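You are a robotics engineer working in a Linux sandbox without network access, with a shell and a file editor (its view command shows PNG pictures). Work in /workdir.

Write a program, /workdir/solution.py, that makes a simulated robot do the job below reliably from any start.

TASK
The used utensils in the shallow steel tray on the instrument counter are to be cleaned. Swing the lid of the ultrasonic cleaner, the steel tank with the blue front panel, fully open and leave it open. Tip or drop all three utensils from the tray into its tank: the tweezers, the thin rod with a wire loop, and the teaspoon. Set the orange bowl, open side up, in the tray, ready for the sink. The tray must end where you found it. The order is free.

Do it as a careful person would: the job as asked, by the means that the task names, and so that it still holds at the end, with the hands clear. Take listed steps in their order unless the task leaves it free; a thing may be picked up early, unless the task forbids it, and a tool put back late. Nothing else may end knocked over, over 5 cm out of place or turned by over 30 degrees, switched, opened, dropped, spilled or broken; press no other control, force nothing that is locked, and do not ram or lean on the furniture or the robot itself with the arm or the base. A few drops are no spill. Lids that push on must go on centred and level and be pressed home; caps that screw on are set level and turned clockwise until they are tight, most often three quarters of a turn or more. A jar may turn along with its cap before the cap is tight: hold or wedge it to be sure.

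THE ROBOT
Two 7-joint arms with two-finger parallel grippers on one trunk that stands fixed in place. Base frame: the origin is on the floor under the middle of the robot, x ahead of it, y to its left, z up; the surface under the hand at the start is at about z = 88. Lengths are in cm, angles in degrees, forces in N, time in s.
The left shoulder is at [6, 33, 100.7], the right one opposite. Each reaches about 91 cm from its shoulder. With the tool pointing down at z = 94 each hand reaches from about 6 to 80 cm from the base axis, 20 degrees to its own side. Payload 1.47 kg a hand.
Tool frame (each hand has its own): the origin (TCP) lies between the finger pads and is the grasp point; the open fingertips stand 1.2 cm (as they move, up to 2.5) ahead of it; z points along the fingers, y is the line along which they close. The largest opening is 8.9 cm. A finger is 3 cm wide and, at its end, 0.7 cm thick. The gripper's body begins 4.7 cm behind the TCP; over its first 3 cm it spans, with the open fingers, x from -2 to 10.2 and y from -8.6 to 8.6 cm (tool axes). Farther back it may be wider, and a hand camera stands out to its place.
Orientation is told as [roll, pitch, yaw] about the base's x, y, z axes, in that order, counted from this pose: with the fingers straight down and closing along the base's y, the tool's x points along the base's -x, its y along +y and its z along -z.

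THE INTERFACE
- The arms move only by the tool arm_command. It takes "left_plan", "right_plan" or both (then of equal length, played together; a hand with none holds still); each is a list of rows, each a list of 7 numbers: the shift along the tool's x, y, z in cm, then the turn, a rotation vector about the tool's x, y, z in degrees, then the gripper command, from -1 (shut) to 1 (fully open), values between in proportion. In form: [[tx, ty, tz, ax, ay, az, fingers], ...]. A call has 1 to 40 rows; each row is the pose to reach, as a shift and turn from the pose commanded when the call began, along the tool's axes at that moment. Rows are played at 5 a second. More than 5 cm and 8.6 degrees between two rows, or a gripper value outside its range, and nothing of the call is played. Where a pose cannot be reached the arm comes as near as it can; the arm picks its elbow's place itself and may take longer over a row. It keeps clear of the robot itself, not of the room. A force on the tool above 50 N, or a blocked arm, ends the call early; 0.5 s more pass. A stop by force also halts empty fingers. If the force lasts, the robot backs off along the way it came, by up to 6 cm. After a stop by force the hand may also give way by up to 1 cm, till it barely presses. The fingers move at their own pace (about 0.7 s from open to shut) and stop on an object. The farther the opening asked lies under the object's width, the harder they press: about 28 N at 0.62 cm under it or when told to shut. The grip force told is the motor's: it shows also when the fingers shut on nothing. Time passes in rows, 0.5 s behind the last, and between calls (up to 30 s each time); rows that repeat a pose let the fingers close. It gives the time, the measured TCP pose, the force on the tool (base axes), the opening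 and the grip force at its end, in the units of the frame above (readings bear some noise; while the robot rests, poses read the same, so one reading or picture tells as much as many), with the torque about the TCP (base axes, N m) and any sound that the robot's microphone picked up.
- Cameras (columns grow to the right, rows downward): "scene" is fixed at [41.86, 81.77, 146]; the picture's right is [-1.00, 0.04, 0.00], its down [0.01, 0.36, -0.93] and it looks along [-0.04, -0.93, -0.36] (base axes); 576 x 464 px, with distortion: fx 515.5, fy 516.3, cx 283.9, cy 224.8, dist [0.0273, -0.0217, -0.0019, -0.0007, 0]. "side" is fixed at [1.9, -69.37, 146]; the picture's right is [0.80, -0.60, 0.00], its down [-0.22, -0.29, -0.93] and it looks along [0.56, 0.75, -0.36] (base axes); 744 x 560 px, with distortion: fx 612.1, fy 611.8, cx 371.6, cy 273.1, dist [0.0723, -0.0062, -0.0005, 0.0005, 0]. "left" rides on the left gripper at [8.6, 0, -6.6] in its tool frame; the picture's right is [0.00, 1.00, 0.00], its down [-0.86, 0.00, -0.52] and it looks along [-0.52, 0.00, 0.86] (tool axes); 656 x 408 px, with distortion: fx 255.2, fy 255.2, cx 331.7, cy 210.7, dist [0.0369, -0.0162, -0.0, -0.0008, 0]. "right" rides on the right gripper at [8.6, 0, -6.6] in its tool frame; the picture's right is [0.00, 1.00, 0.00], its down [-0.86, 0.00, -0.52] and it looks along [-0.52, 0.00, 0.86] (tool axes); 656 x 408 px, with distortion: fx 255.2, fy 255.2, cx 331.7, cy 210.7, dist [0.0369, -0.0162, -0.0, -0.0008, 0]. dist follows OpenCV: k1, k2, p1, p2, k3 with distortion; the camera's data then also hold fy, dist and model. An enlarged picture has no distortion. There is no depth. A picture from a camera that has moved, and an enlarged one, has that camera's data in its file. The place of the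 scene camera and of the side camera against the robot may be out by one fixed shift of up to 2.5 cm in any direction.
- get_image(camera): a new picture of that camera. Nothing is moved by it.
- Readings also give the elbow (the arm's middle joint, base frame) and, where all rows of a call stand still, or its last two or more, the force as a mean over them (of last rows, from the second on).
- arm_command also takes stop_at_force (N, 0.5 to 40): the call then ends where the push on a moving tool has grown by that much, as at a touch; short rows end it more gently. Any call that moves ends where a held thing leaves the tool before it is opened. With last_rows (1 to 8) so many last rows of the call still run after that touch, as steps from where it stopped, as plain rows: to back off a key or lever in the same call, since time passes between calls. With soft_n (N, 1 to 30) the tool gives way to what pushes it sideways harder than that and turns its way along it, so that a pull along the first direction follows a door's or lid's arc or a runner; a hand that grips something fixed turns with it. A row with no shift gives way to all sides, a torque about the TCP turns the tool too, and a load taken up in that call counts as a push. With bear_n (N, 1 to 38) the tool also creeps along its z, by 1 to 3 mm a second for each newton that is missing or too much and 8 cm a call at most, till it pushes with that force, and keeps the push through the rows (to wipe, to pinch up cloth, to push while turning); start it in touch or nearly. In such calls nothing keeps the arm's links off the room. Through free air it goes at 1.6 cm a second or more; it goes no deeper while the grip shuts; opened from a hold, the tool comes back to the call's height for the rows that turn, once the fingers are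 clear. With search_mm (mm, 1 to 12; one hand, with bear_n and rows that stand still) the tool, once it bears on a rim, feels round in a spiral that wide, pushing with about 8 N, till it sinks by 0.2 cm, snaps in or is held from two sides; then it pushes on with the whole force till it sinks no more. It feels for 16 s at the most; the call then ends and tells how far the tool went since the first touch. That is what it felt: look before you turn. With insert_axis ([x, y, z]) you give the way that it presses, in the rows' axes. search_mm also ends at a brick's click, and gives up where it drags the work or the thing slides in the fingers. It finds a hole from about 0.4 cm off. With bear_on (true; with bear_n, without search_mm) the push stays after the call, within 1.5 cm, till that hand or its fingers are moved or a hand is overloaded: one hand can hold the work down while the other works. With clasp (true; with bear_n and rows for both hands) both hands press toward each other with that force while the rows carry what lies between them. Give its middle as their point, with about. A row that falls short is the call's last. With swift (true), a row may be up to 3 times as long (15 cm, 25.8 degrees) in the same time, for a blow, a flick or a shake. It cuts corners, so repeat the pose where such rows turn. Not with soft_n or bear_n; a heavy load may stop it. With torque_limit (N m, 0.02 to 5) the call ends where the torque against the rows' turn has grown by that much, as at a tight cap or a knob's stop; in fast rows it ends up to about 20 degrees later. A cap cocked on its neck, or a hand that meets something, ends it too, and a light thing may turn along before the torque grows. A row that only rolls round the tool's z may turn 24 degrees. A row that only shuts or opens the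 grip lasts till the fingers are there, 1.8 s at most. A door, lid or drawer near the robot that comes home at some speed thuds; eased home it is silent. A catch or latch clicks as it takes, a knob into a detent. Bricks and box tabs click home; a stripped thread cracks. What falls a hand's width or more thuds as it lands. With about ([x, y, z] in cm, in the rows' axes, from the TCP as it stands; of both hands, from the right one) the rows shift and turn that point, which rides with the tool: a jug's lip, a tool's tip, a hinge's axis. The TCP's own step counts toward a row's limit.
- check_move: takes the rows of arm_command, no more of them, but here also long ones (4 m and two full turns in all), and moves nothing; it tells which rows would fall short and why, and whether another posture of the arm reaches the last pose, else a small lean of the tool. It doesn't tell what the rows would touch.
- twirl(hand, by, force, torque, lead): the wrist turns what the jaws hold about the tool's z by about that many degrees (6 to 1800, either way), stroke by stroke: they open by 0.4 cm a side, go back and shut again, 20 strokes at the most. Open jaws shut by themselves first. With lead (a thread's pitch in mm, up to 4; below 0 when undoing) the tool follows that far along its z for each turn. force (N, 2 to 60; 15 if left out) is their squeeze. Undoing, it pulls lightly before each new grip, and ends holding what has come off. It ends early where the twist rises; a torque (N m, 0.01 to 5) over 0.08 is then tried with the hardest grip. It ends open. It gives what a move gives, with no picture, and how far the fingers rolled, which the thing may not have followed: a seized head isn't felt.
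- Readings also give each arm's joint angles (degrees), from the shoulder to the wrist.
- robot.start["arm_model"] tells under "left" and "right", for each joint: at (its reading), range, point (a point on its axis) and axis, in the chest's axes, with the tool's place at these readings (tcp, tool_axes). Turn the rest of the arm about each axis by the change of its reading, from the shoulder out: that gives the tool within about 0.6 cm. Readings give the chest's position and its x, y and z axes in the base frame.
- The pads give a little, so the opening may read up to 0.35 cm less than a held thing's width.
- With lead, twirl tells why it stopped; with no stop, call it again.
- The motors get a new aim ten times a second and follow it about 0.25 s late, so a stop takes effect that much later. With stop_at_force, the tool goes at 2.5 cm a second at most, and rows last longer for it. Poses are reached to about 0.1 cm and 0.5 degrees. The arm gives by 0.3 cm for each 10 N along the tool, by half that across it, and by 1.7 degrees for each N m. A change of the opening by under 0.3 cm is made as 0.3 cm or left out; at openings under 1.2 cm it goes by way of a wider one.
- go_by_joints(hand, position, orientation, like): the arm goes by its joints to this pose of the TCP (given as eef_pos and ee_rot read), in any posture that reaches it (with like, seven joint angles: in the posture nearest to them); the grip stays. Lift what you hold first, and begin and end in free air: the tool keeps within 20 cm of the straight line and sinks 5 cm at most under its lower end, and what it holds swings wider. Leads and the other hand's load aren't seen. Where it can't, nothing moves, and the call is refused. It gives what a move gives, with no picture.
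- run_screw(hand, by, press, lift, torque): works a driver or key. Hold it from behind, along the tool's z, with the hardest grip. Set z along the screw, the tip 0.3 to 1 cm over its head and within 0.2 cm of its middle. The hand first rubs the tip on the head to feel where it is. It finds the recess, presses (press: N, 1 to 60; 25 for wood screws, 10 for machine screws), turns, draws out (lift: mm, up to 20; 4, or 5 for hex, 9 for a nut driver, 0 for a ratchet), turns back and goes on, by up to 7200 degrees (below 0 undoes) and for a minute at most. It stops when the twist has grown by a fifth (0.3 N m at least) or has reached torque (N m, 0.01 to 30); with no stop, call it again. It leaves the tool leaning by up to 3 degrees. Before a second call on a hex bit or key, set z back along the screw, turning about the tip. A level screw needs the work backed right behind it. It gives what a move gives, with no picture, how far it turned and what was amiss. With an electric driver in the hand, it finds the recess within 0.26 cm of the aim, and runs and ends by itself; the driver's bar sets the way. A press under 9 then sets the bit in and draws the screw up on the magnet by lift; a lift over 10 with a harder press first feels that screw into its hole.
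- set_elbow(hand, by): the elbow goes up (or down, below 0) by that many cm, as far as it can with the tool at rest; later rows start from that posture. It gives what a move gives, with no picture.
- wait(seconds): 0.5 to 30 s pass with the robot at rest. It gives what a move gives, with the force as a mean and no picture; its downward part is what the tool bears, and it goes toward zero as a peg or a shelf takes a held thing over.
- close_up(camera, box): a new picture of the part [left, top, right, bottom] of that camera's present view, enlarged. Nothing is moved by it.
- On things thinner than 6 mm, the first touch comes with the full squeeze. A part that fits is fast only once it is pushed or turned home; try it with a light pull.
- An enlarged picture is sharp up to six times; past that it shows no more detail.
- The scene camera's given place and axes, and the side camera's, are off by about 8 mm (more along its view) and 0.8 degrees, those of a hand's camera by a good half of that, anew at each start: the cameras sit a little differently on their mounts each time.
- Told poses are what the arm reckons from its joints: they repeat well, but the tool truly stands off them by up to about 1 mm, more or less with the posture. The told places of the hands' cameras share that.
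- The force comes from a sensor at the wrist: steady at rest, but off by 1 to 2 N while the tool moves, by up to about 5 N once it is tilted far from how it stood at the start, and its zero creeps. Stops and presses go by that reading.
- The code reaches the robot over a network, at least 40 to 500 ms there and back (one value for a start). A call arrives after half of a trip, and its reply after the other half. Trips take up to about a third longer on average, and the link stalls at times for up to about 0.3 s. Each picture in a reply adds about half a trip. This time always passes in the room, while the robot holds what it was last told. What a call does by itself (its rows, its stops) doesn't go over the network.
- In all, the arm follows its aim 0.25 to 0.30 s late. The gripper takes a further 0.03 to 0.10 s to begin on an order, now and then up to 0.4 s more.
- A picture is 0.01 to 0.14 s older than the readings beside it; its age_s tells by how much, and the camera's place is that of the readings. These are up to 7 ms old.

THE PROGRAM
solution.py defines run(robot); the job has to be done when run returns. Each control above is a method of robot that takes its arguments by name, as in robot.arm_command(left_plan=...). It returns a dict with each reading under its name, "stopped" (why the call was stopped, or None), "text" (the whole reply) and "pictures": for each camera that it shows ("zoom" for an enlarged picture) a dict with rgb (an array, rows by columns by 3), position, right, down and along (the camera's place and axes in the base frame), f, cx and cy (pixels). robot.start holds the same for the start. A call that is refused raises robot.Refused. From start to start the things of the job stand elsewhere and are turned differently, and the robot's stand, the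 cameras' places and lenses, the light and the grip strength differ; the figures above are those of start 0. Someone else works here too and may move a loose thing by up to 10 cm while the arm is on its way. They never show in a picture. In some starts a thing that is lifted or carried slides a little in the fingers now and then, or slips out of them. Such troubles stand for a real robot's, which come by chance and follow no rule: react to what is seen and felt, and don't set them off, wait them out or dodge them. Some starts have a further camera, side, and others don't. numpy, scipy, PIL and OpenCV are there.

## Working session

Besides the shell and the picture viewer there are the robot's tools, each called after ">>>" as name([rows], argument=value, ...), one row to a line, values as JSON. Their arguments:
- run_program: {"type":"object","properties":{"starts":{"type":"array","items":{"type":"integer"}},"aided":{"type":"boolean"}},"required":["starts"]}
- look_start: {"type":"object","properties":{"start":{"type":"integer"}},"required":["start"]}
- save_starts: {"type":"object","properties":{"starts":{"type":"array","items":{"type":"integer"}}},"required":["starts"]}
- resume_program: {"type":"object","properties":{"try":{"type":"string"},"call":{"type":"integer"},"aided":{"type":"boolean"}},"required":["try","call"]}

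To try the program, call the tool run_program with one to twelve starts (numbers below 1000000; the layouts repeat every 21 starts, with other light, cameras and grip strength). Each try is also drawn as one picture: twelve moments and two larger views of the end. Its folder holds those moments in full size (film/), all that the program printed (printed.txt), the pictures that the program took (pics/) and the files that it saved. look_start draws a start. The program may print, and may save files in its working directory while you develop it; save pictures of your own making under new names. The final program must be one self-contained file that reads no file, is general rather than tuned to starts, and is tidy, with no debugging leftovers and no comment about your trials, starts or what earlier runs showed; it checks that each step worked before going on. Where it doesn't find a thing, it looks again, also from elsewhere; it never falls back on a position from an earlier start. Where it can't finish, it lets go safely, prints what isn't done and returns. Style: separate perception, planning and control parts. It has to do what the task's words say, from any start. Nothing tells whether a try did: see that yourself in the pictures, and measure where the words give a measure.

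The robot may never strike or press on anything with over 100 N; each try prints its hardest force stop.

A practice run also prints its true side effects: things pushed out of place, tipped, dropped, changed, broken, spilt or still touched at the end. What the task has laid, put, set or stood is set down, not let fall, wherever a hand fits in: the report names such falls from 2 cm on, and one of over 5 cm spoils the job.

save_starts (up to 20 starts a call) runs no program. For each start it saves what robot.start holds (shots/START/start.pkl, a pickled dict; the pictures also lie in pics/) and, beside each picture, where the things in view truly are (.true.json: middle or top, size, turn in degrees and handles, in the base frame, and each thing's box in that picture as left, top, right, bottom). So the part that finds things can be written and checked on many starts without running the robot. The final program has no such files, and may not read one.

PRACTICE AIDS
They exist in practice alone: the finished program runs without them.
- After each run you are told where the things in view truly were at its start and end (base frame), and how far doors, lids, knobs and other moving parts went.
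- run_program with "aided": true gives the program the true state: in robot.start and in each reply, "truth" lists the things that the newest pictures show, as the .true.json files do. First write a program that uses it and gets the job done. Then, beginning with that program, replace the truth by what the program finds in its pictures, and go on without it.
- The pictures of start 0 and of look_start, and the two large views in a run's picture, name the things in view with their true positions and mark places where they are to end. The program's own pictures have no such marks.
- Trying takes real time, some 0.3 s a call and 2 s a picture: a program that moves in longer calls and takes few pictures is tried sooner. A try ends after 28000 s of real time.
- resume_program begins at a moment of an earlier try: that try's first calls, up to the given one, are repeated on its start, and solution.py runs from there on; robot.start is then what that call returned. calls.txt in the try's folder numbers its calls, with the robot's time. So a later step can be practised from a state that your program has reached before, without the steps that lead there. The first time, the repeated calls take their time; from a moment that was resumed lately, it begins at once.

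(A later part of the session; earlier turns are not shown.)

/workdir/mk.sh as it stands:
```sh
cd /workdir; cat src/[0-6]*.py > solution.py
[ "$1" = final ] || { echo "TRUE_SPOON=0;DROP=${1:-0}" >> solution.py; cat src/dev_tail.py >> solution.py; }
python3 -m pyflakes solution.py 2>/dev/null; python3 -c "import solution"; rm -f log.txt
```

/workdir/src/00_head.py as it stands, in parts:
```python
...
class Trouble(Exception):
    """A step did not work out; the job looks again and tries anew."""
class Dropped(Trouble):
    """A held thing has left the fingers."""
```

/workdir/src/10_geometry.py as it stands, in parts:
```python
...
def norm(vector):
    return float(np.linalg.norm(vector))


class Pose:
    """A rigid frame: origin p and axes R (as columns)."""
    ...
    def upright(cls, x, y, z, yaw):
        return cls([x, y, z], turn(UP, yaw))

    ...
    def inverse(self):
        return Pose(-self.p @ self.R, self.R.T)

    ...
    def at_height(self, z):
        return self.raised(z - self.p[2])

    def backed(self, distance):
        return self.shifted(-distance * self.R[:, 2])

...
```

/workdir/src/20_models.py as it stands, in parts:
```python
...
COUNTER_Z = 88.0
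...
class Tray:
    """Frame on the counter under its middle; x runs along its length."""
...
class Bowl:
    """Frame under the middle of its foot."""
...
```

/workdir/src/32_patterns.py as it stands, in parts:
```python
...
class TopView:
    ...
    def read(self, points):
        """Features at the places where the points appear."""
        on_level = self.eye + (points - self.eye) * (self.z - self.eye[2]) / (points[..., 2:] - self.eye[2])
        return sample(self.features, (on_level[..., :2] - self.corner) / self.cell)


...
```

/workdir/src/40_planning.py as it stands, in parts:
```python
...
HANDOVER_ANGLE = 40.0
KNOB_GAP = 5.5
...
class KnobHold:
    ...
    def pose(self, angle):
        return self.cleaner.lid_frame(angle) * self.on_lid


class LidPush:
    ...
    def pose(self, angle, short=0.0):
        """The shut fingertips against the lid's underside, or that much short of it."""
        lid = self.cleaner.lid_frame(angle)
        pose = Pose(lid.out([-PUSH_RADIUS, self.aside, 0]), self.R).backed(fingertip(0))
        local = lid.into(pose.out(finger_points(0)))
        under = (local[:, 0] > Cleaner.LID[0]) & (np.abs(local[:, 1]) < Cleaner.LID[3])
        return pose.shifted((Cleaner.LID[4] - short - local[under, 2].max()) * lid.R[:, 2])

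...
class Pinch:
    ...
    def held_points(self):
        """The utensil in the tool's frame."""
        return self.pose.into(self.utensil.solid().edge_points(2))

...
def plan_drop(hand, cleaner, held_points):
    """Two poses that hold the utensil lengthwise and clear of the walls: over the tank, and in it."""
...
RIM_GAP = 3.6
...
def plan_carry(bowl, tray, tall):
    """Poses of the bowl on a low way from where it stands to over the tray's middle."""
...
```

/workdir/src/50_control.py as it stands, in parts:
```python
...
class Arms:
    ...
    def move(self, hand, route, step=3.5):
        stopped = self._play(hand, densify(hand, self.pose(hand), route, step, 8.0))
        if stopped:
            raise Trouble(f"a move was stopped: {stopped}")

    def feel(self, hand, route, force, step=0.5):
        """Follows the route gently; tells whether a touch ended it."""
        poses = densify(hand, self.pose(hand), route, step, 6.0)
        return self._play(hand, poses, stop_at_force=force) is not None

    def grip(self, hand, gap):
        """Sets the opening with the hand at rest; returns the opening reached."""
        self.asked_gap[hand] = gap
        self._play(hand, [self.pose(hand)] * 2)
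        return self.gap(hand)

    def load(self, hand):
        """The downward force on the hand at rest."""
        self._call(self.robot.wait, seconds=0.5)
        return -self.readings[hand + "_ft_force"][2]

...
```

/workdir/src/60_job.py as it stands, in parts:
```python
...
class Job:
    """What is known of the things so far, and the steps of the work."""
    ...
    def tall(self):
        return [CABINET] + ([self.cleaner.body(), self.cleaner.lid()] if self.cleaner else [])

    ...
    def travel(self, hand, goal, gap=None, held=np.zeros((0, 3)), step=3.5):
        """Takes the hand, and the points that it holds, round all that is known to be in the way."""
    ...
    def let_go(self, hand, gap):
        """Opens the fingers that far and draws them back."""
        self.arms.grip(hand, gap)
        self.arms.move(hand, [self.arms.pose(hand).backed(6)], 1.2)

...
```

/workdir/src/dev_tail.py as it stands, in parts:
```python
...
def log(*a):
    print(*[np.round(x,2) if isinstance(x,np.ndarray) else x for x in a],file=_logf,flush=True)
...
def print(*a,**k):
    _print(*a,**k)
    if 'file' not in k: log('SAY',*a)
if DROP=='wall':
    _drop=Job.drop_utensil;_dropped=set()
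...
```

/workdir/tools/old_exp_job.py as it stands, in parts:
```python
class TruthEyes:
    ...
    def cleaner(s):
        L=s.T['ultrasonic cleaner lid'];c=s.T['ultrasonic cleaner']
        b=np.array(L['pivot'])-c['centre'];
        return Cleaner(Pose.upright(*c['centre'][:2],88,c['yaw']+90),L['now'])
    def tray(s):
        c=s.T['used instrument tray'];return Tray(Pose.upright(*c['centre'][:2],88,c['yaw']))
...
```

>>> run_program(starts=[200,201,202,203,204,205,206,207,208,209], aided=false)

```text
start 200: the program ran to its end; ended at 311 s after 133 calls; force stops 0; side effects: none; picture: runs/026_start200/film.png
truly, at the start (base frame, cm): ultrasonic cleaner lid middle [62.3, -16.1, 106.5], turned to -0.0 degrees (shut 0.0, open 100.0); used tweezers middle [41.5, -10.0, 88.8], turned 93.0 degrees; ultrasonic cleaner middle [62.4, -16.2, 97.0], turned -102.0 degrees; used extractor middle [36.5, -10.0, 88.7], turned 93.0 degrees; teaspoon middle [34.5, -10.0, 89.1], turned 90.0 degrees; orange mask bowl middle [36.6, 19.4, 90.6], turned 106.0 degrees; used instrument tray middle [39.0, -10.0, 89.2], turned 90.0 degrees
truly, at the end (base frame, cm): ultrasonic cleaner lid middle [72.1, -18.3, 115.1], turned to 100.0 degrees (shut 0.0, open 100.0); used tweezers middle [64.2, -16.4, 97.8], turned 66.0 degrees; ultrasonic cleaner middle [62.4, -16.2, 97.0], turned -102.0 degrees; used extractor middle [61.8, -15.7, 97.7], turned 79.0 degrees; teaspoon middle [65.1, -16.1, 98.4], turned -93.0 degrees; orange mask bowl middle [38.9, -10.3, 91.0], turned 105.0 degrees; used instrument tray middle [39.0, -10.0, 89.2], turned 90.0 degrees; tweezers pouch middle [46.0, 34.0, 88.5], turned -90.0 degrees; ultrasonic cleaner start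 button middle [52.3, -23.2, 93.0], slid to -0.0 (shut 0.0, open 0.2); pouch sealer seconds dial middle [54.5, 52.3, 93.8], turned to 0.0 degrees (shut 0.0, open 120.0); extractor pouch middle [46.0, 45.0, 88.5], turned -86.0 degrees
truly, parts that move: ultrasonic cleaner lid turns from 0 (shut) to 100 (open) degrees: -0 at the start, -0 to 100 on the way, 100 at the end; ultrasonic cleaner minutes dial turns from 0 (shut) to 120 (open) degrees: 0 at the start, 0 to 0 on the way, 0 at the end; ultrasonic cleaner start button slides from 0 (shut) to 2 (open) mm: -0 at the start, -0 to -0 on the way, -0 at the end; pouch sealer seconds dial turns from 0 (shut) to 120 (open) degrees: 0 at the start, 0 to 0 on the way, 0 at the end; disinfectant spray trigger turns from 0 (shut) to 20 (open) degrees: -0 at the start, -0 to -0 on the way, -0 at the end; instrument counter tray door turns from 0 (shut) to 100 (open) degrees: 0 at the start, 0 to 0 on the way, 0 at the end; instrument counter pouch top drawer slides from 0 (shut) to 368 (open) mm: 0 at the start, 0 to 0 on the way, 0 at the end; instrument counter pouch second drawer slides from 0 (shut) to 368 (open) mm: 0 at the start, 0 to 0 on the way, 0 at the end
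A step failed: the fingers missed the teaspoon.
Done.

start 201: the program ran to its end; ended at 248 s after 117 calls; force stops 0; side effects: none; picture: runs/026_start201/film.png
truly, at the start (base frame, cm): ultrasonic cleaner lid middle [57.9, 0.0, 106.5], turned to -0.0 degrees (shut 0.0, open 100.0); used tweezers middle [36.5, 0.0, 88.8], turned 93.0 degrees; ultrasonic cleaner middle [58.0, 0.0, 97.0], turned -90.0 degrees; used extractor middle [31.5, 0.0, 88.7], turned 93.0 degrees; teaspoon middle [29.5, 0.0, 89.1], turned 90.0 degrees; orange mask bowl middle [35.1, 29.1, 90.6], turned 150.0 degrees; used instrument tray middle [34.0, 0.0, 89.2], turned 90.0 degrees; ultrasonic cleaner minutes dial middle [48.7, 8.0, 93.0], turned to 0.0 degrees (shut 0.0, open 120.0)
truly, at the end (base frame, cm): ultrasonic cleaner lid middle [67.9, 0.0, 115.1], turned to 100.0 degrees (shut 0.0, open 100.0); used tweezers middle [59.8, 0.4, 97.8], turned 67.0 degrees; ultrasonic cleaner middle [58.0, 0.0, 97.0], turned -90.0 degrees; used extractor middle [62.7, 1.1, 97.7], turned 89.0 degrees; teaspoon middle [59.7, -0.9, 98.1], turned 102.0 degrees; orange mask bowl middle [34.0, -0.4, 91.0], turned 148.0 degrees; used instrument tray middle [34.0, 0.0, 89.2], turned 90.0 degrees; tweezers pouch middle [41.0, 44.0, 88.5], turned -90.0 degrees; tap spout middle [70.7, -54.0, 113.0], turned to 0.0 degrees (shut 0.0, open 60.0); extractor pouch middle [41.0, 55.0, 88.5], turned -86.0 degrees; measuring jug middle [64.6, 25.6, 95.5], turned -170.0 degrees; disinfectant spray trigger middle [76.1, 42.0, 106.0], turned to -0.0 degrees (shut 0.0, open 20.0)
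truly, parts that move: ultrasonic cleaner lid turns from 0 (shut) to 100 (open) degrees: -0 at the start, -0 to 100 on the way, 100 at the end; ultrasonic cleaner minutes dial turns from 0 (shut) to 120 (open) degrees: 0 at the start, 0 to 0 on the way, 0 at the end; ultrasonic cleaner start button slides from 0 (shut) to 2 (open) mm: -0 at the start, -0 to -0 on the way, -0 at the end; pouch sealer seconds dial turns from 0 (shut) to 120 (open) degrees: 0 at the start, 0 to 0 on the way, 0 at the end; disinfectant spray trigger turns from 0 (shut) to 20 (open) degrees: -0 at the start, -0 to -0 on the way, -0 at the end; tap spout turns from 0 (shut) to 60 (open) degrees: 0 at the start, 0 to 0 on the way, 0 at the end; instrument counter tray door turns from 0 (shut) to 100 (open) degrees: 0 at the start, 0 to 0 on the way, 0 at the end; instrument counter pouch top drawer slides from 0 (shut) to 368 (open) mm: 0 at the start, 0 to 0 on the way, 0 at the end
Done.

start 202: the program ran to its end; ended at 291 s after 118 calls; force stops 0; side effects: none; picture: runs/026_start202/film.png
truly, at the start (base frame, cm): ultrasonic cleaner lid middle [58.9, -4.9, 106.5], turned to -0.0 degrees (shut 0.0, open 100.0); used tweezers middle [36.5, 0.0, 88.8], turned 93.0 degrees; ultrasonic cleaner middle [59.0, -4.9, 97.0], turned -99.0 degrees; used extractor middle [31.5, 0.0, 88.7], turned 93.0 degrees; teaspoon middle [29.5, 0.0, 89.1], turned 90.0 degrees; orange mask bowl middle [35.3, 19.0, 90.6], turned 69.0 degrees; used instrument tray middle [34.0, 0.0, 89.2], turned 90.0 degrees; ultrasonic cleaner start button middle [49.3, -12.5, 93.0], slid to -0.0 (shut 0.0, open 0.2); ultrasonic cleaner minutes dial middle [51.0, 4.4, 93.0], turned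 to 0.0 degrees (shut 0.0, open 120.0)
truly, at the end (base frame, cm): ultrasonic cleaner lid middle [68.8, -6.4, 115.1], turned to 100.0 degrees (shut 0.0, open 100.0); used tweezers middle [59.8, -4.7, 97.8], turned 65.0 degrees; ultrasonic cleaner middle [59.0, -4.9, 97.0], turned -99.0 degrees; used extractor middle [56.1, -5.1, 97.7], turned 76.0 degrees; teaspoon middle [60.2, -5.6, 98.1], turned 106.0 degrees; orange mask bowl middle [33.9, 0.0, 91.0], turned 68.0 degrees; used instrument tray middle [34.0, 0.0, 89.2], turned 90.0 degrees; tweezers pouch middle [41.0, 44.0, 88.5], turned -90.0 degrees; tap spout middle [70.7, -54.0, 113.0], turned to 0.0 degrees (shut 0.0, open 60.0); extractor pouch middle [41.0, 55.0, 88.5], turned -86.0 degrees; ultrasonic cleaner start button middle [49.3, -12.5, 93.0], slid to -0.0 (shut 0.0, open 0.2); measuring jug middle [64.6, 25.6, 95.5], turned -170.0 degrees; disinfectant spray trigger middle [76.0, 42.0, 106.0], turned to -0.0 degrees (shut 0.0, open 20.0)
truly, parts that move: ultrasonic cleaner lid turns from 0 (shut) to 100 (open) degrees: -0 at the start, -0 to 100 on the way, 100 at the end; ultrasonic cleaner start button slides from 0 (shut) to 2 (open) mm: -0 at the start, -0 to -0 on the way, -0 at the end; ultrasonic cleaner minutes dial turns from 0 (shut) to 120 (open) degrees: 0 at the start, 0 to 0 on the way, 0 at the end; tap spout turns from 0 (shut) to 60 (open) degrees: 0 at the start, 0 to 0 on the way, 0 at the end; pouch sealer seconds dial turns from 0 (shut) to 120 (open) degrees: 0 at the start, 0 to 0 on the way, 0 at the end; disinfectant spray trigger turns from 0 (shut) to 20 (open) degrees: -0 at the start, -0 to -0 on the way, -0 at the end; instrument counter tray door turns from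 0 (shut) to 100 (open) degrees: 0 at the start, 0 to 0 on the way, 0 at the end
Done.

start 203: the program ran to its end; ended at 251 s after 116 calls; force stops 0; side effects: none; picture: runs/026_start203/film.png
truly, at the start (base frame, cm): ultrasonic cleaner lid middle [57.3, -1.9, 106.5], turned to -0.0 degrees (shut 0.0, open 100.0); used tweezers middle [36.5, -5.0, 88.8], turned 93.0 degrees; ultrasonic cleaner middle [57.3, -2.1, 97.0], turned -174.0 degrees; used extractor middle [31.5, -5.0, 88.7], turned 93.0 degrees; teaspoon middle [29.5, -5.0, 89.1], turned 90.0 degrees; orange mask bowl middle [35.2, 21.3, 90.6], turned -130.0 degrees; used instrument tray middle [34.0, -5.0, 89.2], turned 90.0 degrees; ultrasonic cleaner start button middle [47.5, 5.3, 93.0], slid to -0.0 (shut 0.0, open 0.2)
truly, at the end (base frame, cm): ultrasonic cleaner lid middle [58.4, -12.0, 115.1], turned to 100.0 degrees (shut 0.0, open 100.0); used tweezers middle [57.7, -2.4, 97.9], turned -153.0 degrees; ultrasonic cleaner middle [57.4, -2.1, 97.0], turned -174.0 degrees; used extractor middle [57.7, 2.9, 97.7], turned 174.0 degrees; teaspoon middle [58.9, -1.1, 98.1], turned -172.0 degrees; orange mask bowl middle [33.8, -4.9, 91.0], turned -130.0 degrees; used instrument tray middle [34.0, -5.0, 89.2], turned 90.0 degrees; tweezers pouch middle [41.0, 39.0, 88.5], turned -90.0 degrees; extractor pouch middle [41.0, 50.0, 88.5], turned -86.0 degrees; tap spout middle [70.7, -59.0, 113.0], turned to 0.0 degrees (shut 0.0, open 60.0)
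truly, parts that move: ultrasonic cleaner lid turns from 0 (shut) to 100 (open) degrees: -0 at the start, -0 to 100 on the way, 100 at the end; ultrasonic cleaner start button slides from 0 (shut) to 2 (open) mm: -0 at the start, -0 to -0 on the way, -0 at the end; ultrasonic cleaner minutes dial turns from 0 (shut) to 120 (open) degrees: 0 at the start, 0 to 0 on the way, 0 at the end; tap spout turns from 0 (shut) to 60 (open) degrees: 0 at the start, 0 to 0 on the way, 0 at the end; pouch sealer seconds dial turns from 0 (shut) to 120 (open) degrees: 0 at the start, 0 to 0 on the way, 0 at the end; disinfectant spray trigger turns from 0 (shut) to 20 (open) degrees: -0 at the start, -0 to -0 on the way, -0 at the end
Done.

start 204: the program ran to its end; ended at 258 s after 127 calls; force stops 0; side effects: none; picture: runs/026_start204/film.png
truly, at the start (base frame, cm): ultrasonic cleaner lid middle [58.0, -8.7, 106.5], turned to -0.0 degrees (shut 0.0, open 100.0); used tweezers middle [36.5, -5.0, 88.8], turned 93.0 degrees; ultrasonic cleaner middle [58.1, -8.7, 97.0], turned -99.0 degrees; used extractor middle [31.5, -5.0, 88.7], turned 93.0 degrees; teaspoon middle [29.5, -5.0, 89.1], turned 90.0 degrees; orange mask bowl middle [29.1, 18.8, 90.6], turned 42.0 degrees; used instrument tray middle [34.0, -5.0, 89.2], turned 90.0 degrees; ultrasonic cleaner start button middle [48.4, -16.2, 93.0], slid to -0.0 (shut 0.0, open 0.2); ultrasonic cleaner minutes dial middle [50.2, 0.7, 93.0], turned to 0.0 degrees (shut 0.0, open 120.0)
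truly, at the end (base frame, cm): ultrasonic cleaner lid middle [67.9, -10.3, 115.1], turned to 100.0 degrees (shut 0.0, open 100.0); used tweezers middle [59.4, -8.4, 97.8], turned 59.0 degrees; ultrasonic cleaner middle [58.1, -8.7, 97.0], turned -99.0 degrees; used extractor middle [55.3, -8.9, 97.7], turned 77.0 degrees; teaspoon middle [57.2, -8.5, 98.4], turned 81.0 degrees; orange mask bowl middle [34.0, -5.5, 91.0], turned 41.0 degrees; used instrument tray middle [34.0, -5.0, 89.2], turned 90.0 degrees; tweezers pouch middle [41.0, 39.0, 88.5], turned -90.0 degrees; pouch sealer seconds dial middle [49.5, 57.3, 93.8], turned to 0.0 degrees (shut 0.0, open 120.0); extractor pouch middle [41.0, 50.0, 88.5], turned -86.0 degrees; ultrasonic cleaner start button middle [48.4, -16.2, 93.0], slid to -0.0 (shut 0.0, open 0.2); tap spout middle [70.7, -59.0, 113.0], turned to 0.0 degrees (shut 0.0, open 60.0); disinfectant spray trigger middle [76.1, 37.0, 106.0], turned to -0.0 degrees (shut 0.0, open 20.0)
truly, parts that move: ultrasonic cleaner lid turns from 0 (shut) to 100 (open) degrees: -0 at the start, -0 to 100 on the way, 100 at the end; ultrasonic cleaner start button slides from 0 (shut) to 2 (open) mm: -0 at the start, -0 to -0 on the way, -0 at the end; ultrasonic cleaner minutes dial turns from 0 (shut) to 120 (open) degrees: 0 at the start, 0 to 0 on the way, 0 at the end; tap spout turns from 0 (shut) to 60 (open) degrees: 0 at the start, 0 to 0 on the way, 0 at the end; pouch sealer seconds dial turns from 0 (shut) to 120 (open) degrees: 0 at the start, 0 to 0 on the way, 0 at the end; disinfectant spray trigger turns from 0 (shut) to 20 (open) degrees: -0 at the start, -0 to -0 on the way, -0 at the end; instrument counter tray door turns from 0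 (shut) to 100 (open) degrees: 0 at the start, 0 to 0 on the way, 0 at the end; instrument counter pouch top drawer slides from 0 (shut) to 368 (open) mm: 0 at the start, 0 to 0 on the way, 0 at the end
Done.

start 205: the program ran to its end; ended at 256 s after 117 calls; force stops 0; side effects: none; picture: runs/026_start205/film.png
truly, at the start (base frame, cm): ultrasonic cleaner lid middle [57.4, -2.6, 106.5], turned to -0.0 degrees (shut 0.0, open 100.0); used tweezers middle [36.5, 0.0, 88.8], turned 93.0 degrees; ultrasonic cleaner middle [57.5, -2.6, 97.0], turned -73.0 degrees; used extractor middle [31.5, 0.0, 88.7], turned 93.0 degrees; teaspoon middle [29.5, 0.0, 89.1], turned 90.0 degrees; orange mask bowl middle [45.4, 27.2, 90.6], turned 46.0 degrees; used instrument tray middle [34.0, 0.0, 89.2], turned 90.0 degrees; ultrasonic cleaner minutes dial middle [46.2, 2.2, 93.0], turned to 0.0 degrees (shut 0.0, open 120.0); ultrasonic cleaner start button middle [52.2, -13.7, 93.0], slid to -0.0 (shut 0.0, open 0.2)
truly, at the end (base frame, cm): ultrasonic cleaner lid middle [67.0, 0.4, 115.1], turned to 100.0 degrees (shut 0.0, open 100.0); used tweezers middle [58.2, -2.0, 97.8], turned 107.0 degrees; ultrasonic cleaner middle [57.5, -2.6, 97.0], turned -73.0 degrees; used extractor middle [57.4, -3.6, 97.7], turned 103.0 degrees; teaspoon middle [58.4, -1.5, 98.1], turned 151.0 degrees; orange mask bowl middle [33.9, -0.2, 91.0], turned 46.0 degrees; used instrument tray middle [34.0, 0.0, 89.2], turned 90.0 degrees; tweezers pouch middle [41.0, 44.0, 88.5], turned -90.0 degrees; tap spout middle [70.7, -54.0, 113.0], turned to 0.0 degrees (shut 0.0, open 60.0); extractor pouch middle [41.0, 55.0, 88.5], turned -86.0 degrees; pouch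 sealer seconds dial middle [49.5, 62.3, 93.8], turned to 0.0 degrees (shut 0.0, open 120.0); ultrasonic cleaner start button middle [52.2, -13.7, 93.0], slid to -0.0 (shut 0.0, open 0.2); measuring jug middle [64.6, 25.6, 95.5], turned -170.0 degrees
truly, parts that move: ultrasonic cleaner lid turns from 0 (shut) to 100 (open) degrees: -0 at the start, -0 to 100 on the way, 100 at the end; ultrasonic cleaner minutes dial turns from 0 (shut) to 120 (open) degrees: 0 at the start, 0 to 0 on the way, 0 at the end; ultrasonic cleaner start button slides from 0 (shut) to 2 (open) mm: -0 at the start, -0 to -0 on the way, -0 at the end; pouch sealer seconds dial turns from 0 (shut) to 120 (open) degrees: 0 at the start, 0 to 0 on the way, 0 at the end; disinfectant spray trigger turns from 0 (shut) to 20 (open) degrees: -0 at the start, -0 to -0 on the way, -0 at the end; tap spout turns from 0 (shut) to 60 (open) degrees: 0 at the start, 0 to 0 on the way, 0 at the end; instrument counter tray door turns from 0 (shut) to 100 (open) degrees: 0 at the start, 0 to 0 on the way, 0 at the end; instrument counter pouch top drawer slides from 0 (shut) to 368 (open) mm: 0 at the start, 0 to 0 on the way, 0 at the end
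Done.

start 206: the program ran to its end; ended at 280 s after 118 calls; force stops 0; side effects: none; picture: runs/026_start206/film.png
truly, at the start (base frame, cm): ultrasonic cleaner lid middle [58.2, -21.3, 106.5], turned to -0.0 degrees (shut 0.0, open 100.0); used tweezers middle [41.5, -10.0, 88.8], turned 93.0 degrees; ultrasonic cleaner middle [58.3, -21.3, 97.0], turned -102.0 degrees; used extractor middle [36.5, -10.0, 88.7], turned 93.0 degrees; teaspoon middle [34.5, -10.0, 89.1], turned 90.0 degrees; orange mask bowl middle [40.4, 13.3, 90.6], turned 14.0 degrees; used instrument tray middle [39.0, -10.0, 89.2], turned 90.0 degrees
truly, at the end (base frame, cm): ultrasonic cleaner lid middle [68.1, -23.3, 115.1], turned to 100.0 degrees (shut 0.0, open 100.0); used tweezers middle [56.8, -20.7, 97.8], turned 70.0 degrees; ultrasonic cleaner middle [58.3, -21.3, 97.0], turned -102.0 degrees; used extractor middle [53.9, -20.9, 97.7], turned 87.0 degrees; teaspoon middle [57.5, -20.6, 98.6], turned 78.0 degrees; orange mask bowl middle [38.6, -10.1, 91.0], turned 11.0 degrees; used instrument tray middle [39.0, -10.0, 89.2], turned 90.0 degrees; ultrasonic cleaner start button middle [48.2, -28.4, 93.0], slid to -0.0 (shut 0.0, open 0.2); tweezers pouch middle [46.0, 34.0, 88.5], turned -90.0 degrees; pouch sealer seconds dial middle [54.5, 52.3, 93.8], turned to 0.0 degrees (shut 0.0, open 120.0); extractor pouch middle [46.0, 45.0, 88.5], turned -86.0 degrees; ultrasonic cleaner minutes dial middle [50.8, -11.6, 93.0], turned to 0.0 degrees (shut 0.0, open 120.0)
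truly, parts that move: ultrasonic cleaner lid turns from 0 (shut) to 100 (open) degrees: -0 at the start, -0 to 100 on the way, 100 at the end; ultrasonic cleaner minutes dial turns from 0 (shut) to 120 (open) degrees: 0 at the start, 0 to 0 on the way, 0 at the end; ultrasonic cleaner start button slides from 0 (shut) to 2 (open) mm: -0 at the start, -0 to -0 on the way, -0 at the end; pouch sealer seconds dial turns from 0 (shut) to 120 (open) degrees: 0 at the start, 0 to 0 on the way, 0 at the end; instrument counter tray door turns from 0 (shut) to 100 (open) degrees: 0 at the start, 0 to 0 on the way, 0 at the end; instrument counter pouch top drawer slides from 0 (shut) to 368 (open) mm: 0 at the start, 0 to 0 on the way, 0 at the end; disinfectant spray trigger turns from 0 (shut) to 20 (open) degrees: -0 at the start, -0 to -0 on the way, -0 at the end; instrument counter pouch second drawer slides from 0 (shut) to 368 (open) mm: 0 at the start, 0 to 0 on the way, 0 at the end
Done.

start 207: the program ran to its end; ended at 302 s after 128 calls; force stops 0; side effects: none; picture: runs/026_start207/film.png
truly, at the start (base frame, cm): ultrasonic cleaner lid middle [58.9, -1.5, 106.5], turned to -0.0 degrees (shut 0.0, open 100.0); used tweezers middle [36.5, -5.0, 88.8], turned 93.0 degrees; ultrasonic cleaner middle [59.0, -1.3, 97.0], turned -12.0 degrees; used extractor middle [31.5, -5.0, 88.7], turned 93.0 degrees; teaspoon middle [29.5, -5.0, 89.1], turned 90.0 degrees; orange mask bowl middle [37.2, 24.0, 90.6], turned 61.0 degrees; used instrument tray middle [34.0, -5.0, 89.2], turned 90.0 degrees; ultrasonic cleaner minutes dial middle [49.2, -8.8, 93.0], turned to 0.0 degrees (shut 0.0, open 120.0)
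truly, at the end (base frame, cm): ultrasonic cleaner lid middle [61.0, 8.4, 115.1], turned to 100.0 degrees (shut 0.0, open 100.0); used tweezers middle [58.0, -5.3, 97.9], turned -25.0 degrees; ultrasonic cleaner middle [59.0, -1.4, 97.0], turned -12.0 degrees; used extractor middle [58.0, -1.4, 97.7], turned -5.0 degrees; teaspoon middle [59.1, -1.2, 98.1], turned -29.0 degrees; orange mask bowl middle [34.0, -5.1, 91.0], turned 60.0 degrees; used instrument tray middle [34.0, -5.0, 89.2], turned 90.0 degrees; tweezers pouch middle [41.0, 39.0, 88.5], turned -90.0 degrees; pouch sealer seconds dial middle [49.5, 57.3, 93.8], turned to 0.0 degrees (shut 0.0, open 120.0); extractor pouch middle [41.0, 50.0, 88.5], turned -86.0 degrees; tap spout middle [70.7, -59.0, 113.0], turned to 0.0 degrees (shut 0.0, open 60.0); disinfectant spray trigger middle [76.1, 37.0, 106.0], turned to -0.0 degrees (shut 0.0, open 20.0)
truly, parts that move: ultrasonic cleaner lid turns from 0 (shut) to 100 (open) degrees: -0 at the start, -0 to 100 on the way, 100 at the end; ultrasonic cleaner minutes dial turns from 0 (shut) to 120 (open) degrees: 0 at the start, 0 to 0 on the way, 0 at the end; ultrasonic cleaner start button slides from 0 (shut) to 2 (open) mm: -0 at the start, -0 to -0 on the way, -0 at the end; pouch sealer seconds dial turns from 0 (shut) to 120 (open) degrees: 0 at the start, 0 to 0 on the way, 0 at the end; disinfectant spray trigger turns from 0 (shut) to 20 (open) degrees: -0 at the start, -0 to -0 on the way, -0 at the end; tap spout turns from 0 (shut) to 60 (open) degrees: 0 at the start, 0 to 0 on the way, 0 at the end
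Done.

start 208: the program ran to its end; ended at 247 s after 117 calls; force stops 0; side effects: none; picture: runs/026_start208/film.png
truly, at the start (base frame, cm): ultrasonic cleaner lid middle [57.9, -5.0, 106.5], turned to -0.0 degrees (shut 0.0, open 100.0); used tweezers middle [36.5, -5.0, 88.8], turned 93.0 degrees; ultrasonic cleaner middle [58.0, -5.0, 97.0], turned -90.0 degrees; used extractor middle [31.5, -5.0, 88.7], turned 93.0 degrees; teaspoon middle [29.5, -5.0, 89.1], turned 90.0 degrees; orange mask bowl middle [27.6, 16.9, 90.6], turned -33.0 degrees; used instrument tray middle [34.0, -5.0, 89.2], turned 90.0 degrees; ultrasonic cleaner minutes dial middle [48.7, 3.0, 93.0], turned to 0.0 degrees (shut 0.0, open 120.0)
truly, at the end (base frame, cm): ultrasonic cleaner lid middle [68.0, -5.0, 115.1], turned to 100.0 degrees (shut 0.0, open 100.0); used tweezers middle [59.9, -4.2, 97.8], turned 103.0 degrees; ultrasonic cleaner middle [58.0, -5.0, 97.0], turned -90.0 degrees; used extractor middle [56.6, -5.8, 97.7], turned 83.0 degrees; teaspoon middle [57.0, -4.9, 98.1], turned 108.0 degrees; orange mask bowl middle [33.8, -5.4, 91.0], turned -34.0 degrees; used instrument tray middle [34.0, -5.0, 89.2], turned 90.0 degrees; tweezers pouch middle [41.0, 39.0, 88.5], turned -90.0 degrees; pouch sealer seconds dial middle [49.5, 57.3, 93.8], turned to 0.0 degrees (shut 0.0, open 120.0); extractor pouch middle [41.0, 50.0, 88.5], turned -86.0 degrees; tap spout middle [70.7, -59.0, 113.0], turned to 0.0 degrees (shut 0.0, open 60.0); ultrasonic cleaner start button middle [49.6, -14.0, 93.0], slid to -0.0 (shut 0.0, open 0.2); disinfectant spray trigger middle [76.1, 37.0, 106.0], turned to -0.0 degrees (shut 0.0, open 20.0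)
truly, parts that move: ultrasonic cleaner lid turns from 0 (shut) to 100 (open) degrees: -0 at the start, -0 to 100 on the way, 100 at the end; ultrasonic cleaner minutes dial turns from 0 (shut) to 120 (open) degrees: 0 at the start, 0 to 0 on the way, 0 at the end; ultrasonic cleaner start button slides from 0 (shut) to 2 (open) mm: -0 at the start, -0 to -0 on the way, -0 at the end; pouch sealer seconds dial turns from 0 (shut) to 120 (open) degrees: 0 at the start, 0 to 0 on the way, 0 at the end; disinfectant spray trigger turns from 0 (shut) to 20 (open) degrees: -0 at the start, -0 to -0 on the way, -0 at the end; tap spout turns from 0 (shut) to 60 (open) degrees: 0 at the start, 0 to 0 on the way, 0 at the end; instrument counter tray door turns from 0 (shut) to 100 (open) degrees: 0 at the start, 0 to 0 on the way, 0 at the end; instrument counter pouch top drawer slides from 0 (shut) to 368 (open) mm: 0 at the start, 0 to 0 on the way, 0 at the end
Done.

start 209: the program ran to its end; ended at 303 s after 140 calls; force stops 0; side effects: none; picture: runs/026_start209/film.png
truly, at the start (base frame, cm): ultrasonic cleaner lid middle [61.8, -11.8, 106.5], turned to -0.0 degrees (shut 0.0, open 100.0); used tweezers middle [41.5, -5.0, 88.8], turned 93.0 degrees; ultrasonic cleaner middle [61.9, -11.8, 97.0], turned -107.0 degrees; used extractor middle [36.5, -5.0, 88.7], turned 93.0 degrees; teaspoon middle [34.5, -5.0, 89.1], turned 90.0 degrees; orange mask bowl middle [45.8, 15.3, 90.6], turned -9.0 degrees; used instrument tray middle [39.0, -5.0, 89.2], turned 90.0 degrees
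truly, at the end (base frame, cm): ultrasonic cleaner lid middle [71.4, -14.7, 115.1], turned to 100.0 degrees (shut 0.0, open 100.0); used tweezers middle [62.6, -11.7, 97.8], turned 47.0 degrees; ultrasonic cleaner middle [61.9, -11.8, 97.0], turned -107.0 degrees; used extractor middle [66.9, -12.6, 97.7], turned 86.0 degrees; teaspoon middle [61.6, -12.2, 98.3], turned 93.0 degrees; orange mask bowl middle [38.8, -5.2, 91.0], turned -11.0 degrees; used instrument tray middle [39.0, -5.0, 89.2], turned 90.0 degrees; tweezers pouch middle [46.0, 39.0, 88.5], turned -90.0 degrees; ultrasonic cleaner start button middle [51.2, -18.0, 93.0], slid to -0.0 (shut 0.0, open 0.2)
truly, parts that move: ultrasonic cleaner lid turns from 0 (shut) to 100 (open) degrees: -0 at the start, -0 to 100 on the way, 100 at the end; ultrasonic cleaner minutes dial turns from 0 (shut) to 120 (open) degrees: 0 at the start, 0 to 0 on the way, 0 at the end; ultrasonic cleaner start button slides from 0 (shut) to 2 (open) mm: -0 at the start, -0 to -0 on the way, -0 at the end; pouch sealer seconds dial turns from 0 (shut) to 120 (open) degrees: 0 at the start, 0 to 0 on the way, 0 at the end; disinfectant spray trigger turns from 0 (shut) to 20 (open) degrees: -0 at the start, -0 to -0 on the way, -0 at the end; instrument counter tray door turns from 0 (shut) to 100 (open) degrees: 0 at the start, 0 to 0 on the way, 0 at the end; instrument counter pouch second drawer slides from 0 (shut) to 368 (open) mm: 0 at the start, 0 to 0 on the way, 0 at the end
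A step failed: the held thing slipped out of the fingers.
Done.
```

View /workdir/runs/026_start209/film.png

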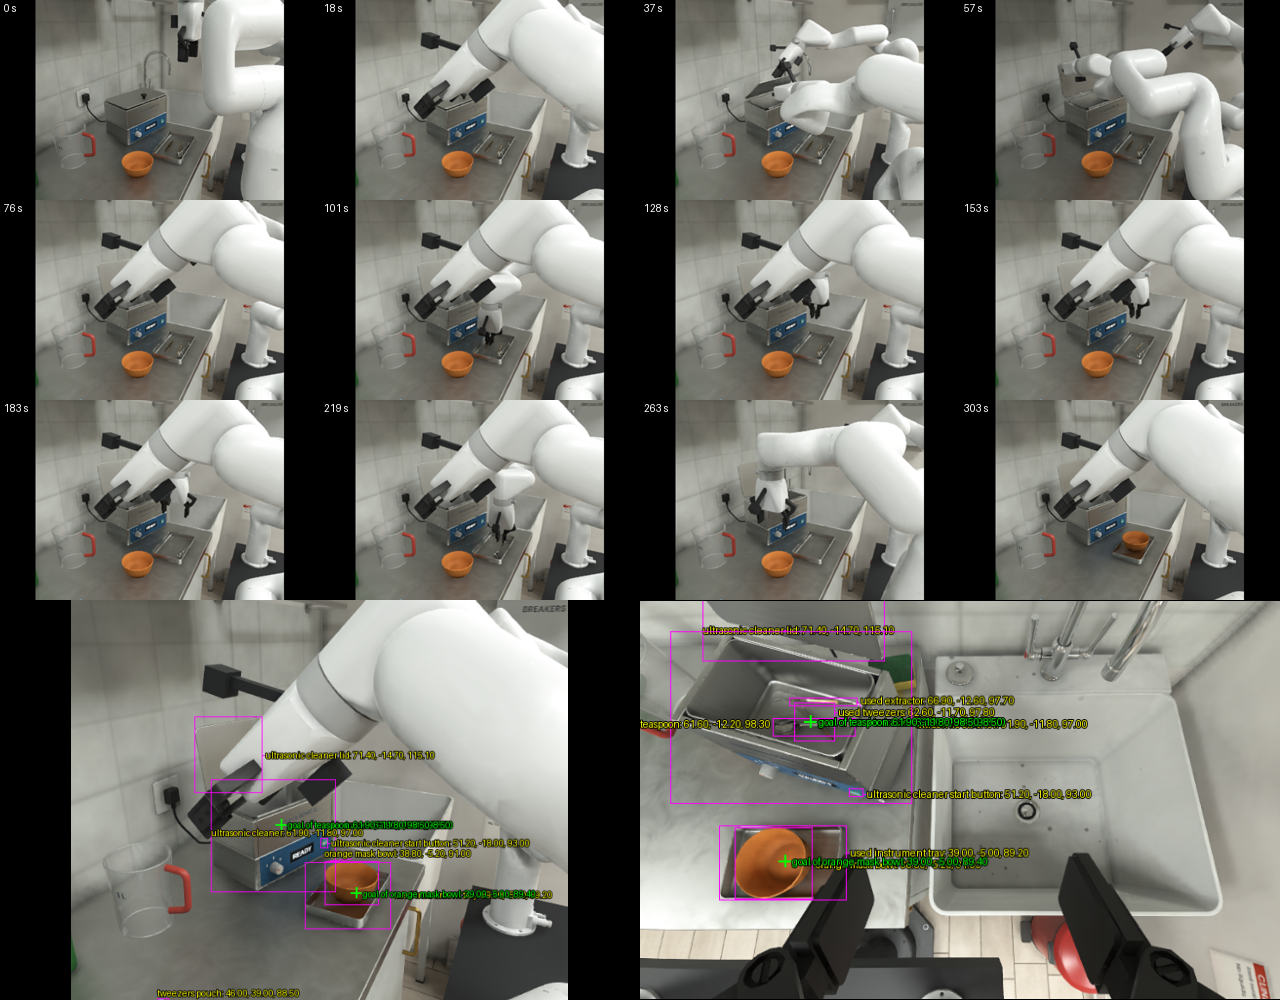

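```bash
cd /workdir; cp solution.py final_v1.py; ls runs/026_start200 runs/026_start200/pics | head -60; cut -c1-200 runs/026_start200/calls.txt | sed -n 55,100p
```

```text
runs/026_start200:
calls.txt
film
film.png
pics
printed.txt
solution.py

runs/026_start200/pics:
000_left.json
000_left.png
000_right.json
000_right.png
000_scene.json
000_scene.png
000_side.json
000_side.png
004_left.json
004_left.png
008_right.json
008_right.png
014_right.json
014_right.png
040_left.json
040_left.png
045_right.json
045_right.png
048_zoom.json
048_zoom.png
052_zoom.json
052_zoom.png
066_right.json
066_right.png
073_zoom.json
073_zoom.png
077_zoom.json
077_zoom.png
090_zoom.json
090_zoom.png
094_zoom.json
094_zoom.png
107_right.json
107_right.png
114_zoom.json
114_zoom.png
118_zoom.json
118_zoom.png
132_right.json
132_right.png
139_zoom.json
139_zoom.png
142_left.json
142_left.png
145_left.json
145_left.png
148_left.json
148_left.png
150_left.json
150_left.png
162_right.json
55 131.7 s close_up
56 139.3 s arm_command
57 141.2 s arm_command
58 141.5 s close_up
59 143.5 s arm_command
60 144.8 s wait
61 147.4 s arm_command
62 148.7 s arm_command
63 149.7 s arm_command
64 151.1 s arm_command
65 153.0 s arm_command
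66 154.8 s arm_command
67 156.6 s arm_command
68 158.4 s arm_command
69 158.7 s close_up
70 165.2 s arm_command
71 166.9 s arm_command
72 167.2 s close_up
73 169.1 s arm_command
74 170.3 s wait
75 172.9 s arm_command
76 175.0 s arm_command
77 176.1 s arm_command
78 177.5 s arm_command
79 179.1 s arm_command
80 180.4 s wait
81 182.0 s arm_command
82 186.9 s arm_command
83 187.2 s get_image
84 190.8 s arm_command
85 192.3 s arm_command
86 193.5 s arm_command
87 196.3 s arm_command
88 197.9 s arm_command
89 198.2 s close_up
90 204.3 s arm_command
91 210.0 s arm_command
92 210.3 s close_up
93 212.2 s arm_command
94 213.5 s wait
95 216.1 s arm_command
96 218.5 s arm_command
97 219.5 s arm_command
98 220.9 s arm_command
99 222.3 s arm_command
100 223.6 s wait
```

```bash
cd /workdir; cat > /tmp/e3.py <<'EOF'
import json,glob
L=[]
for n in range(21):
    for f in sorted(glob.glob(f'/workdir/shots/{n}/**/*.true.json',recursive=True)):
        d=json.load(open(f)); d=d if isinstance(d,list) else d.get('things',d)
        c=[t for t in d if t['name']=='orange mask bowl']
        if c: L.append(c[0]['centre'][:2]);break
    else: L.append([0,0])
print(L)
s=open('/workdir/src/dev_tail.py').read()
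hook='''if DROP=='paths':
    _L=np.array(%r);_S={};_survey=Job.survey;_done=set()
    def _once(k):
        if _S['s']==k and k not in _done: _done.add(k);log('DEV',k);return True
    def _sv(s):
        n=int(np.linalg.norm(_L-_T['orange mask bowl']['centre'][:2],axis=1).argmin());_S['n']=n
        _S['s']=['tray','bowlwall','knob','layback','bowlearly','push'][n%%6];_survey(s)
        if _once('tray'): s.tray_home=Tray(Pose.upright(*s.tray.pose.p+[0,4,0],s.tray.pose.yaw+(10 if n%%12 else 0)))
    Job.survey=_sv
    _cb=Job.carry_bowl
    def _c(s,hold):
        a=s.arms;h=hold.hand;way=plan_carry(s.bowl,s.tray,s.tall())
        if _S['s'] in('bowlwall','bowlearly') and _once(_S['s']):
            a.move(h,[hold.pose(way[0])],0.7);d=way[0].p-way[2].p;d/=norm(d)
            r=(7.0 if _S['n']%%12<6 else 8.8) if _S['s']=='bowlwall' else (11.0 if _S['n']%%12<6 else 13.0)
            a.move(h,[hold.pose(Pose(way[2].p+r*d))],2.0);a.grip(h,1.6);a.grip(h,1.6);a.asked_gap[h]=1.6
            s.bowl=Bowl(Pose((a.pose(h)*hold.on_bowl.inverse()).p).at_height(COUNTER_Z));s.let_go(h,RIM_GAP)
            raise Dropped('dev bowl')
        _cb(s,hold)
    Job.carry_bowl=_c
    _ho=Job.hand_over
    def _h(s,hold,push):
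        if _once('knob'):
            s.cleaner.lid_angle=HANDOVER_ANGLE;a=s.arms
            a.move(hold.hand,[hold.pose(x) for x in np.arange(4,25,4)]);a.grip(hold.hand,KNOB_GAP);a.grip(hold.hand,0)
            raise Dropped('dev knob')
        _ho(s,hold,push)
    Job.hand_over=_h
    _po=Job.push_open
    def _p(s,push):
        if _once('push'):
            s.arms.feel(push.hand,[push.pose(x) for x in np.arange(45,71,5)],12);raise Trouble('dev push')
        _po(s,push)
    Job.push_open=_p
    _drop=Job.drop_utensil
    def _d(s,hand,pinch):
        if _once('layback'):
            s.arms.move(hand,[pinch.pose.backed(4.5)],1.0)
            s.travel(hand,plan_drop(hand,s.cleaner,pinch.held_points())[0],held=pinch.held_points(),step=2.5)
            s.lid_open=False;raise Trouble('dev layback')
        _drop(s,hand,pinch)
    Job.drop_utensil=_d
elif DROP=='wall':''' % L
s=s.replace("if DROP=='wall':",hook,1)
open('/workdir/src/dev_tail.py','w').write(s)
EOF
python3 /tmp/e3.py; sh mk.sh "'paths'"; python3 -c "print([(n,n%21,['tray','bowlwall','knob','layback','bowlearly','push'][n%21%6]) for n in range(210,222)])"
```

```text
[[38.6, 15.1], [35.1, 15.5], [32.8, 16.6], [40.7, 24.7], [40.2, 22.2], [37.2, 20.3], [40.9, 22.1], [32.7, 20.6], [40.9, 17.4], [44.6, 16.3], [37.0, 25.5], [36.6, 19.4], [35.1, 29.1], [35.3, 19.0], [35.2, 21.3], [29.1, 18.8], [45.4, 27.2], [40.4, 13.3], [37.2, 24.0], [27.6, 16.9], [45.8, 15.3]]
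[(210, 0, 'tray'), (211, 1, 'bowlwall'), (212, 2, 'knob'), (213, 3, 'layback'), (214, 4, 'bowlearly'), (215, 5, 'push'), (216, 6, 'tray'), (217, 7, 'bowlwall'), (218, 8, 'knob'), (219, 9, 'layback'), (220, 10, 'bowlearly'), (221, 11, 'push')]
```

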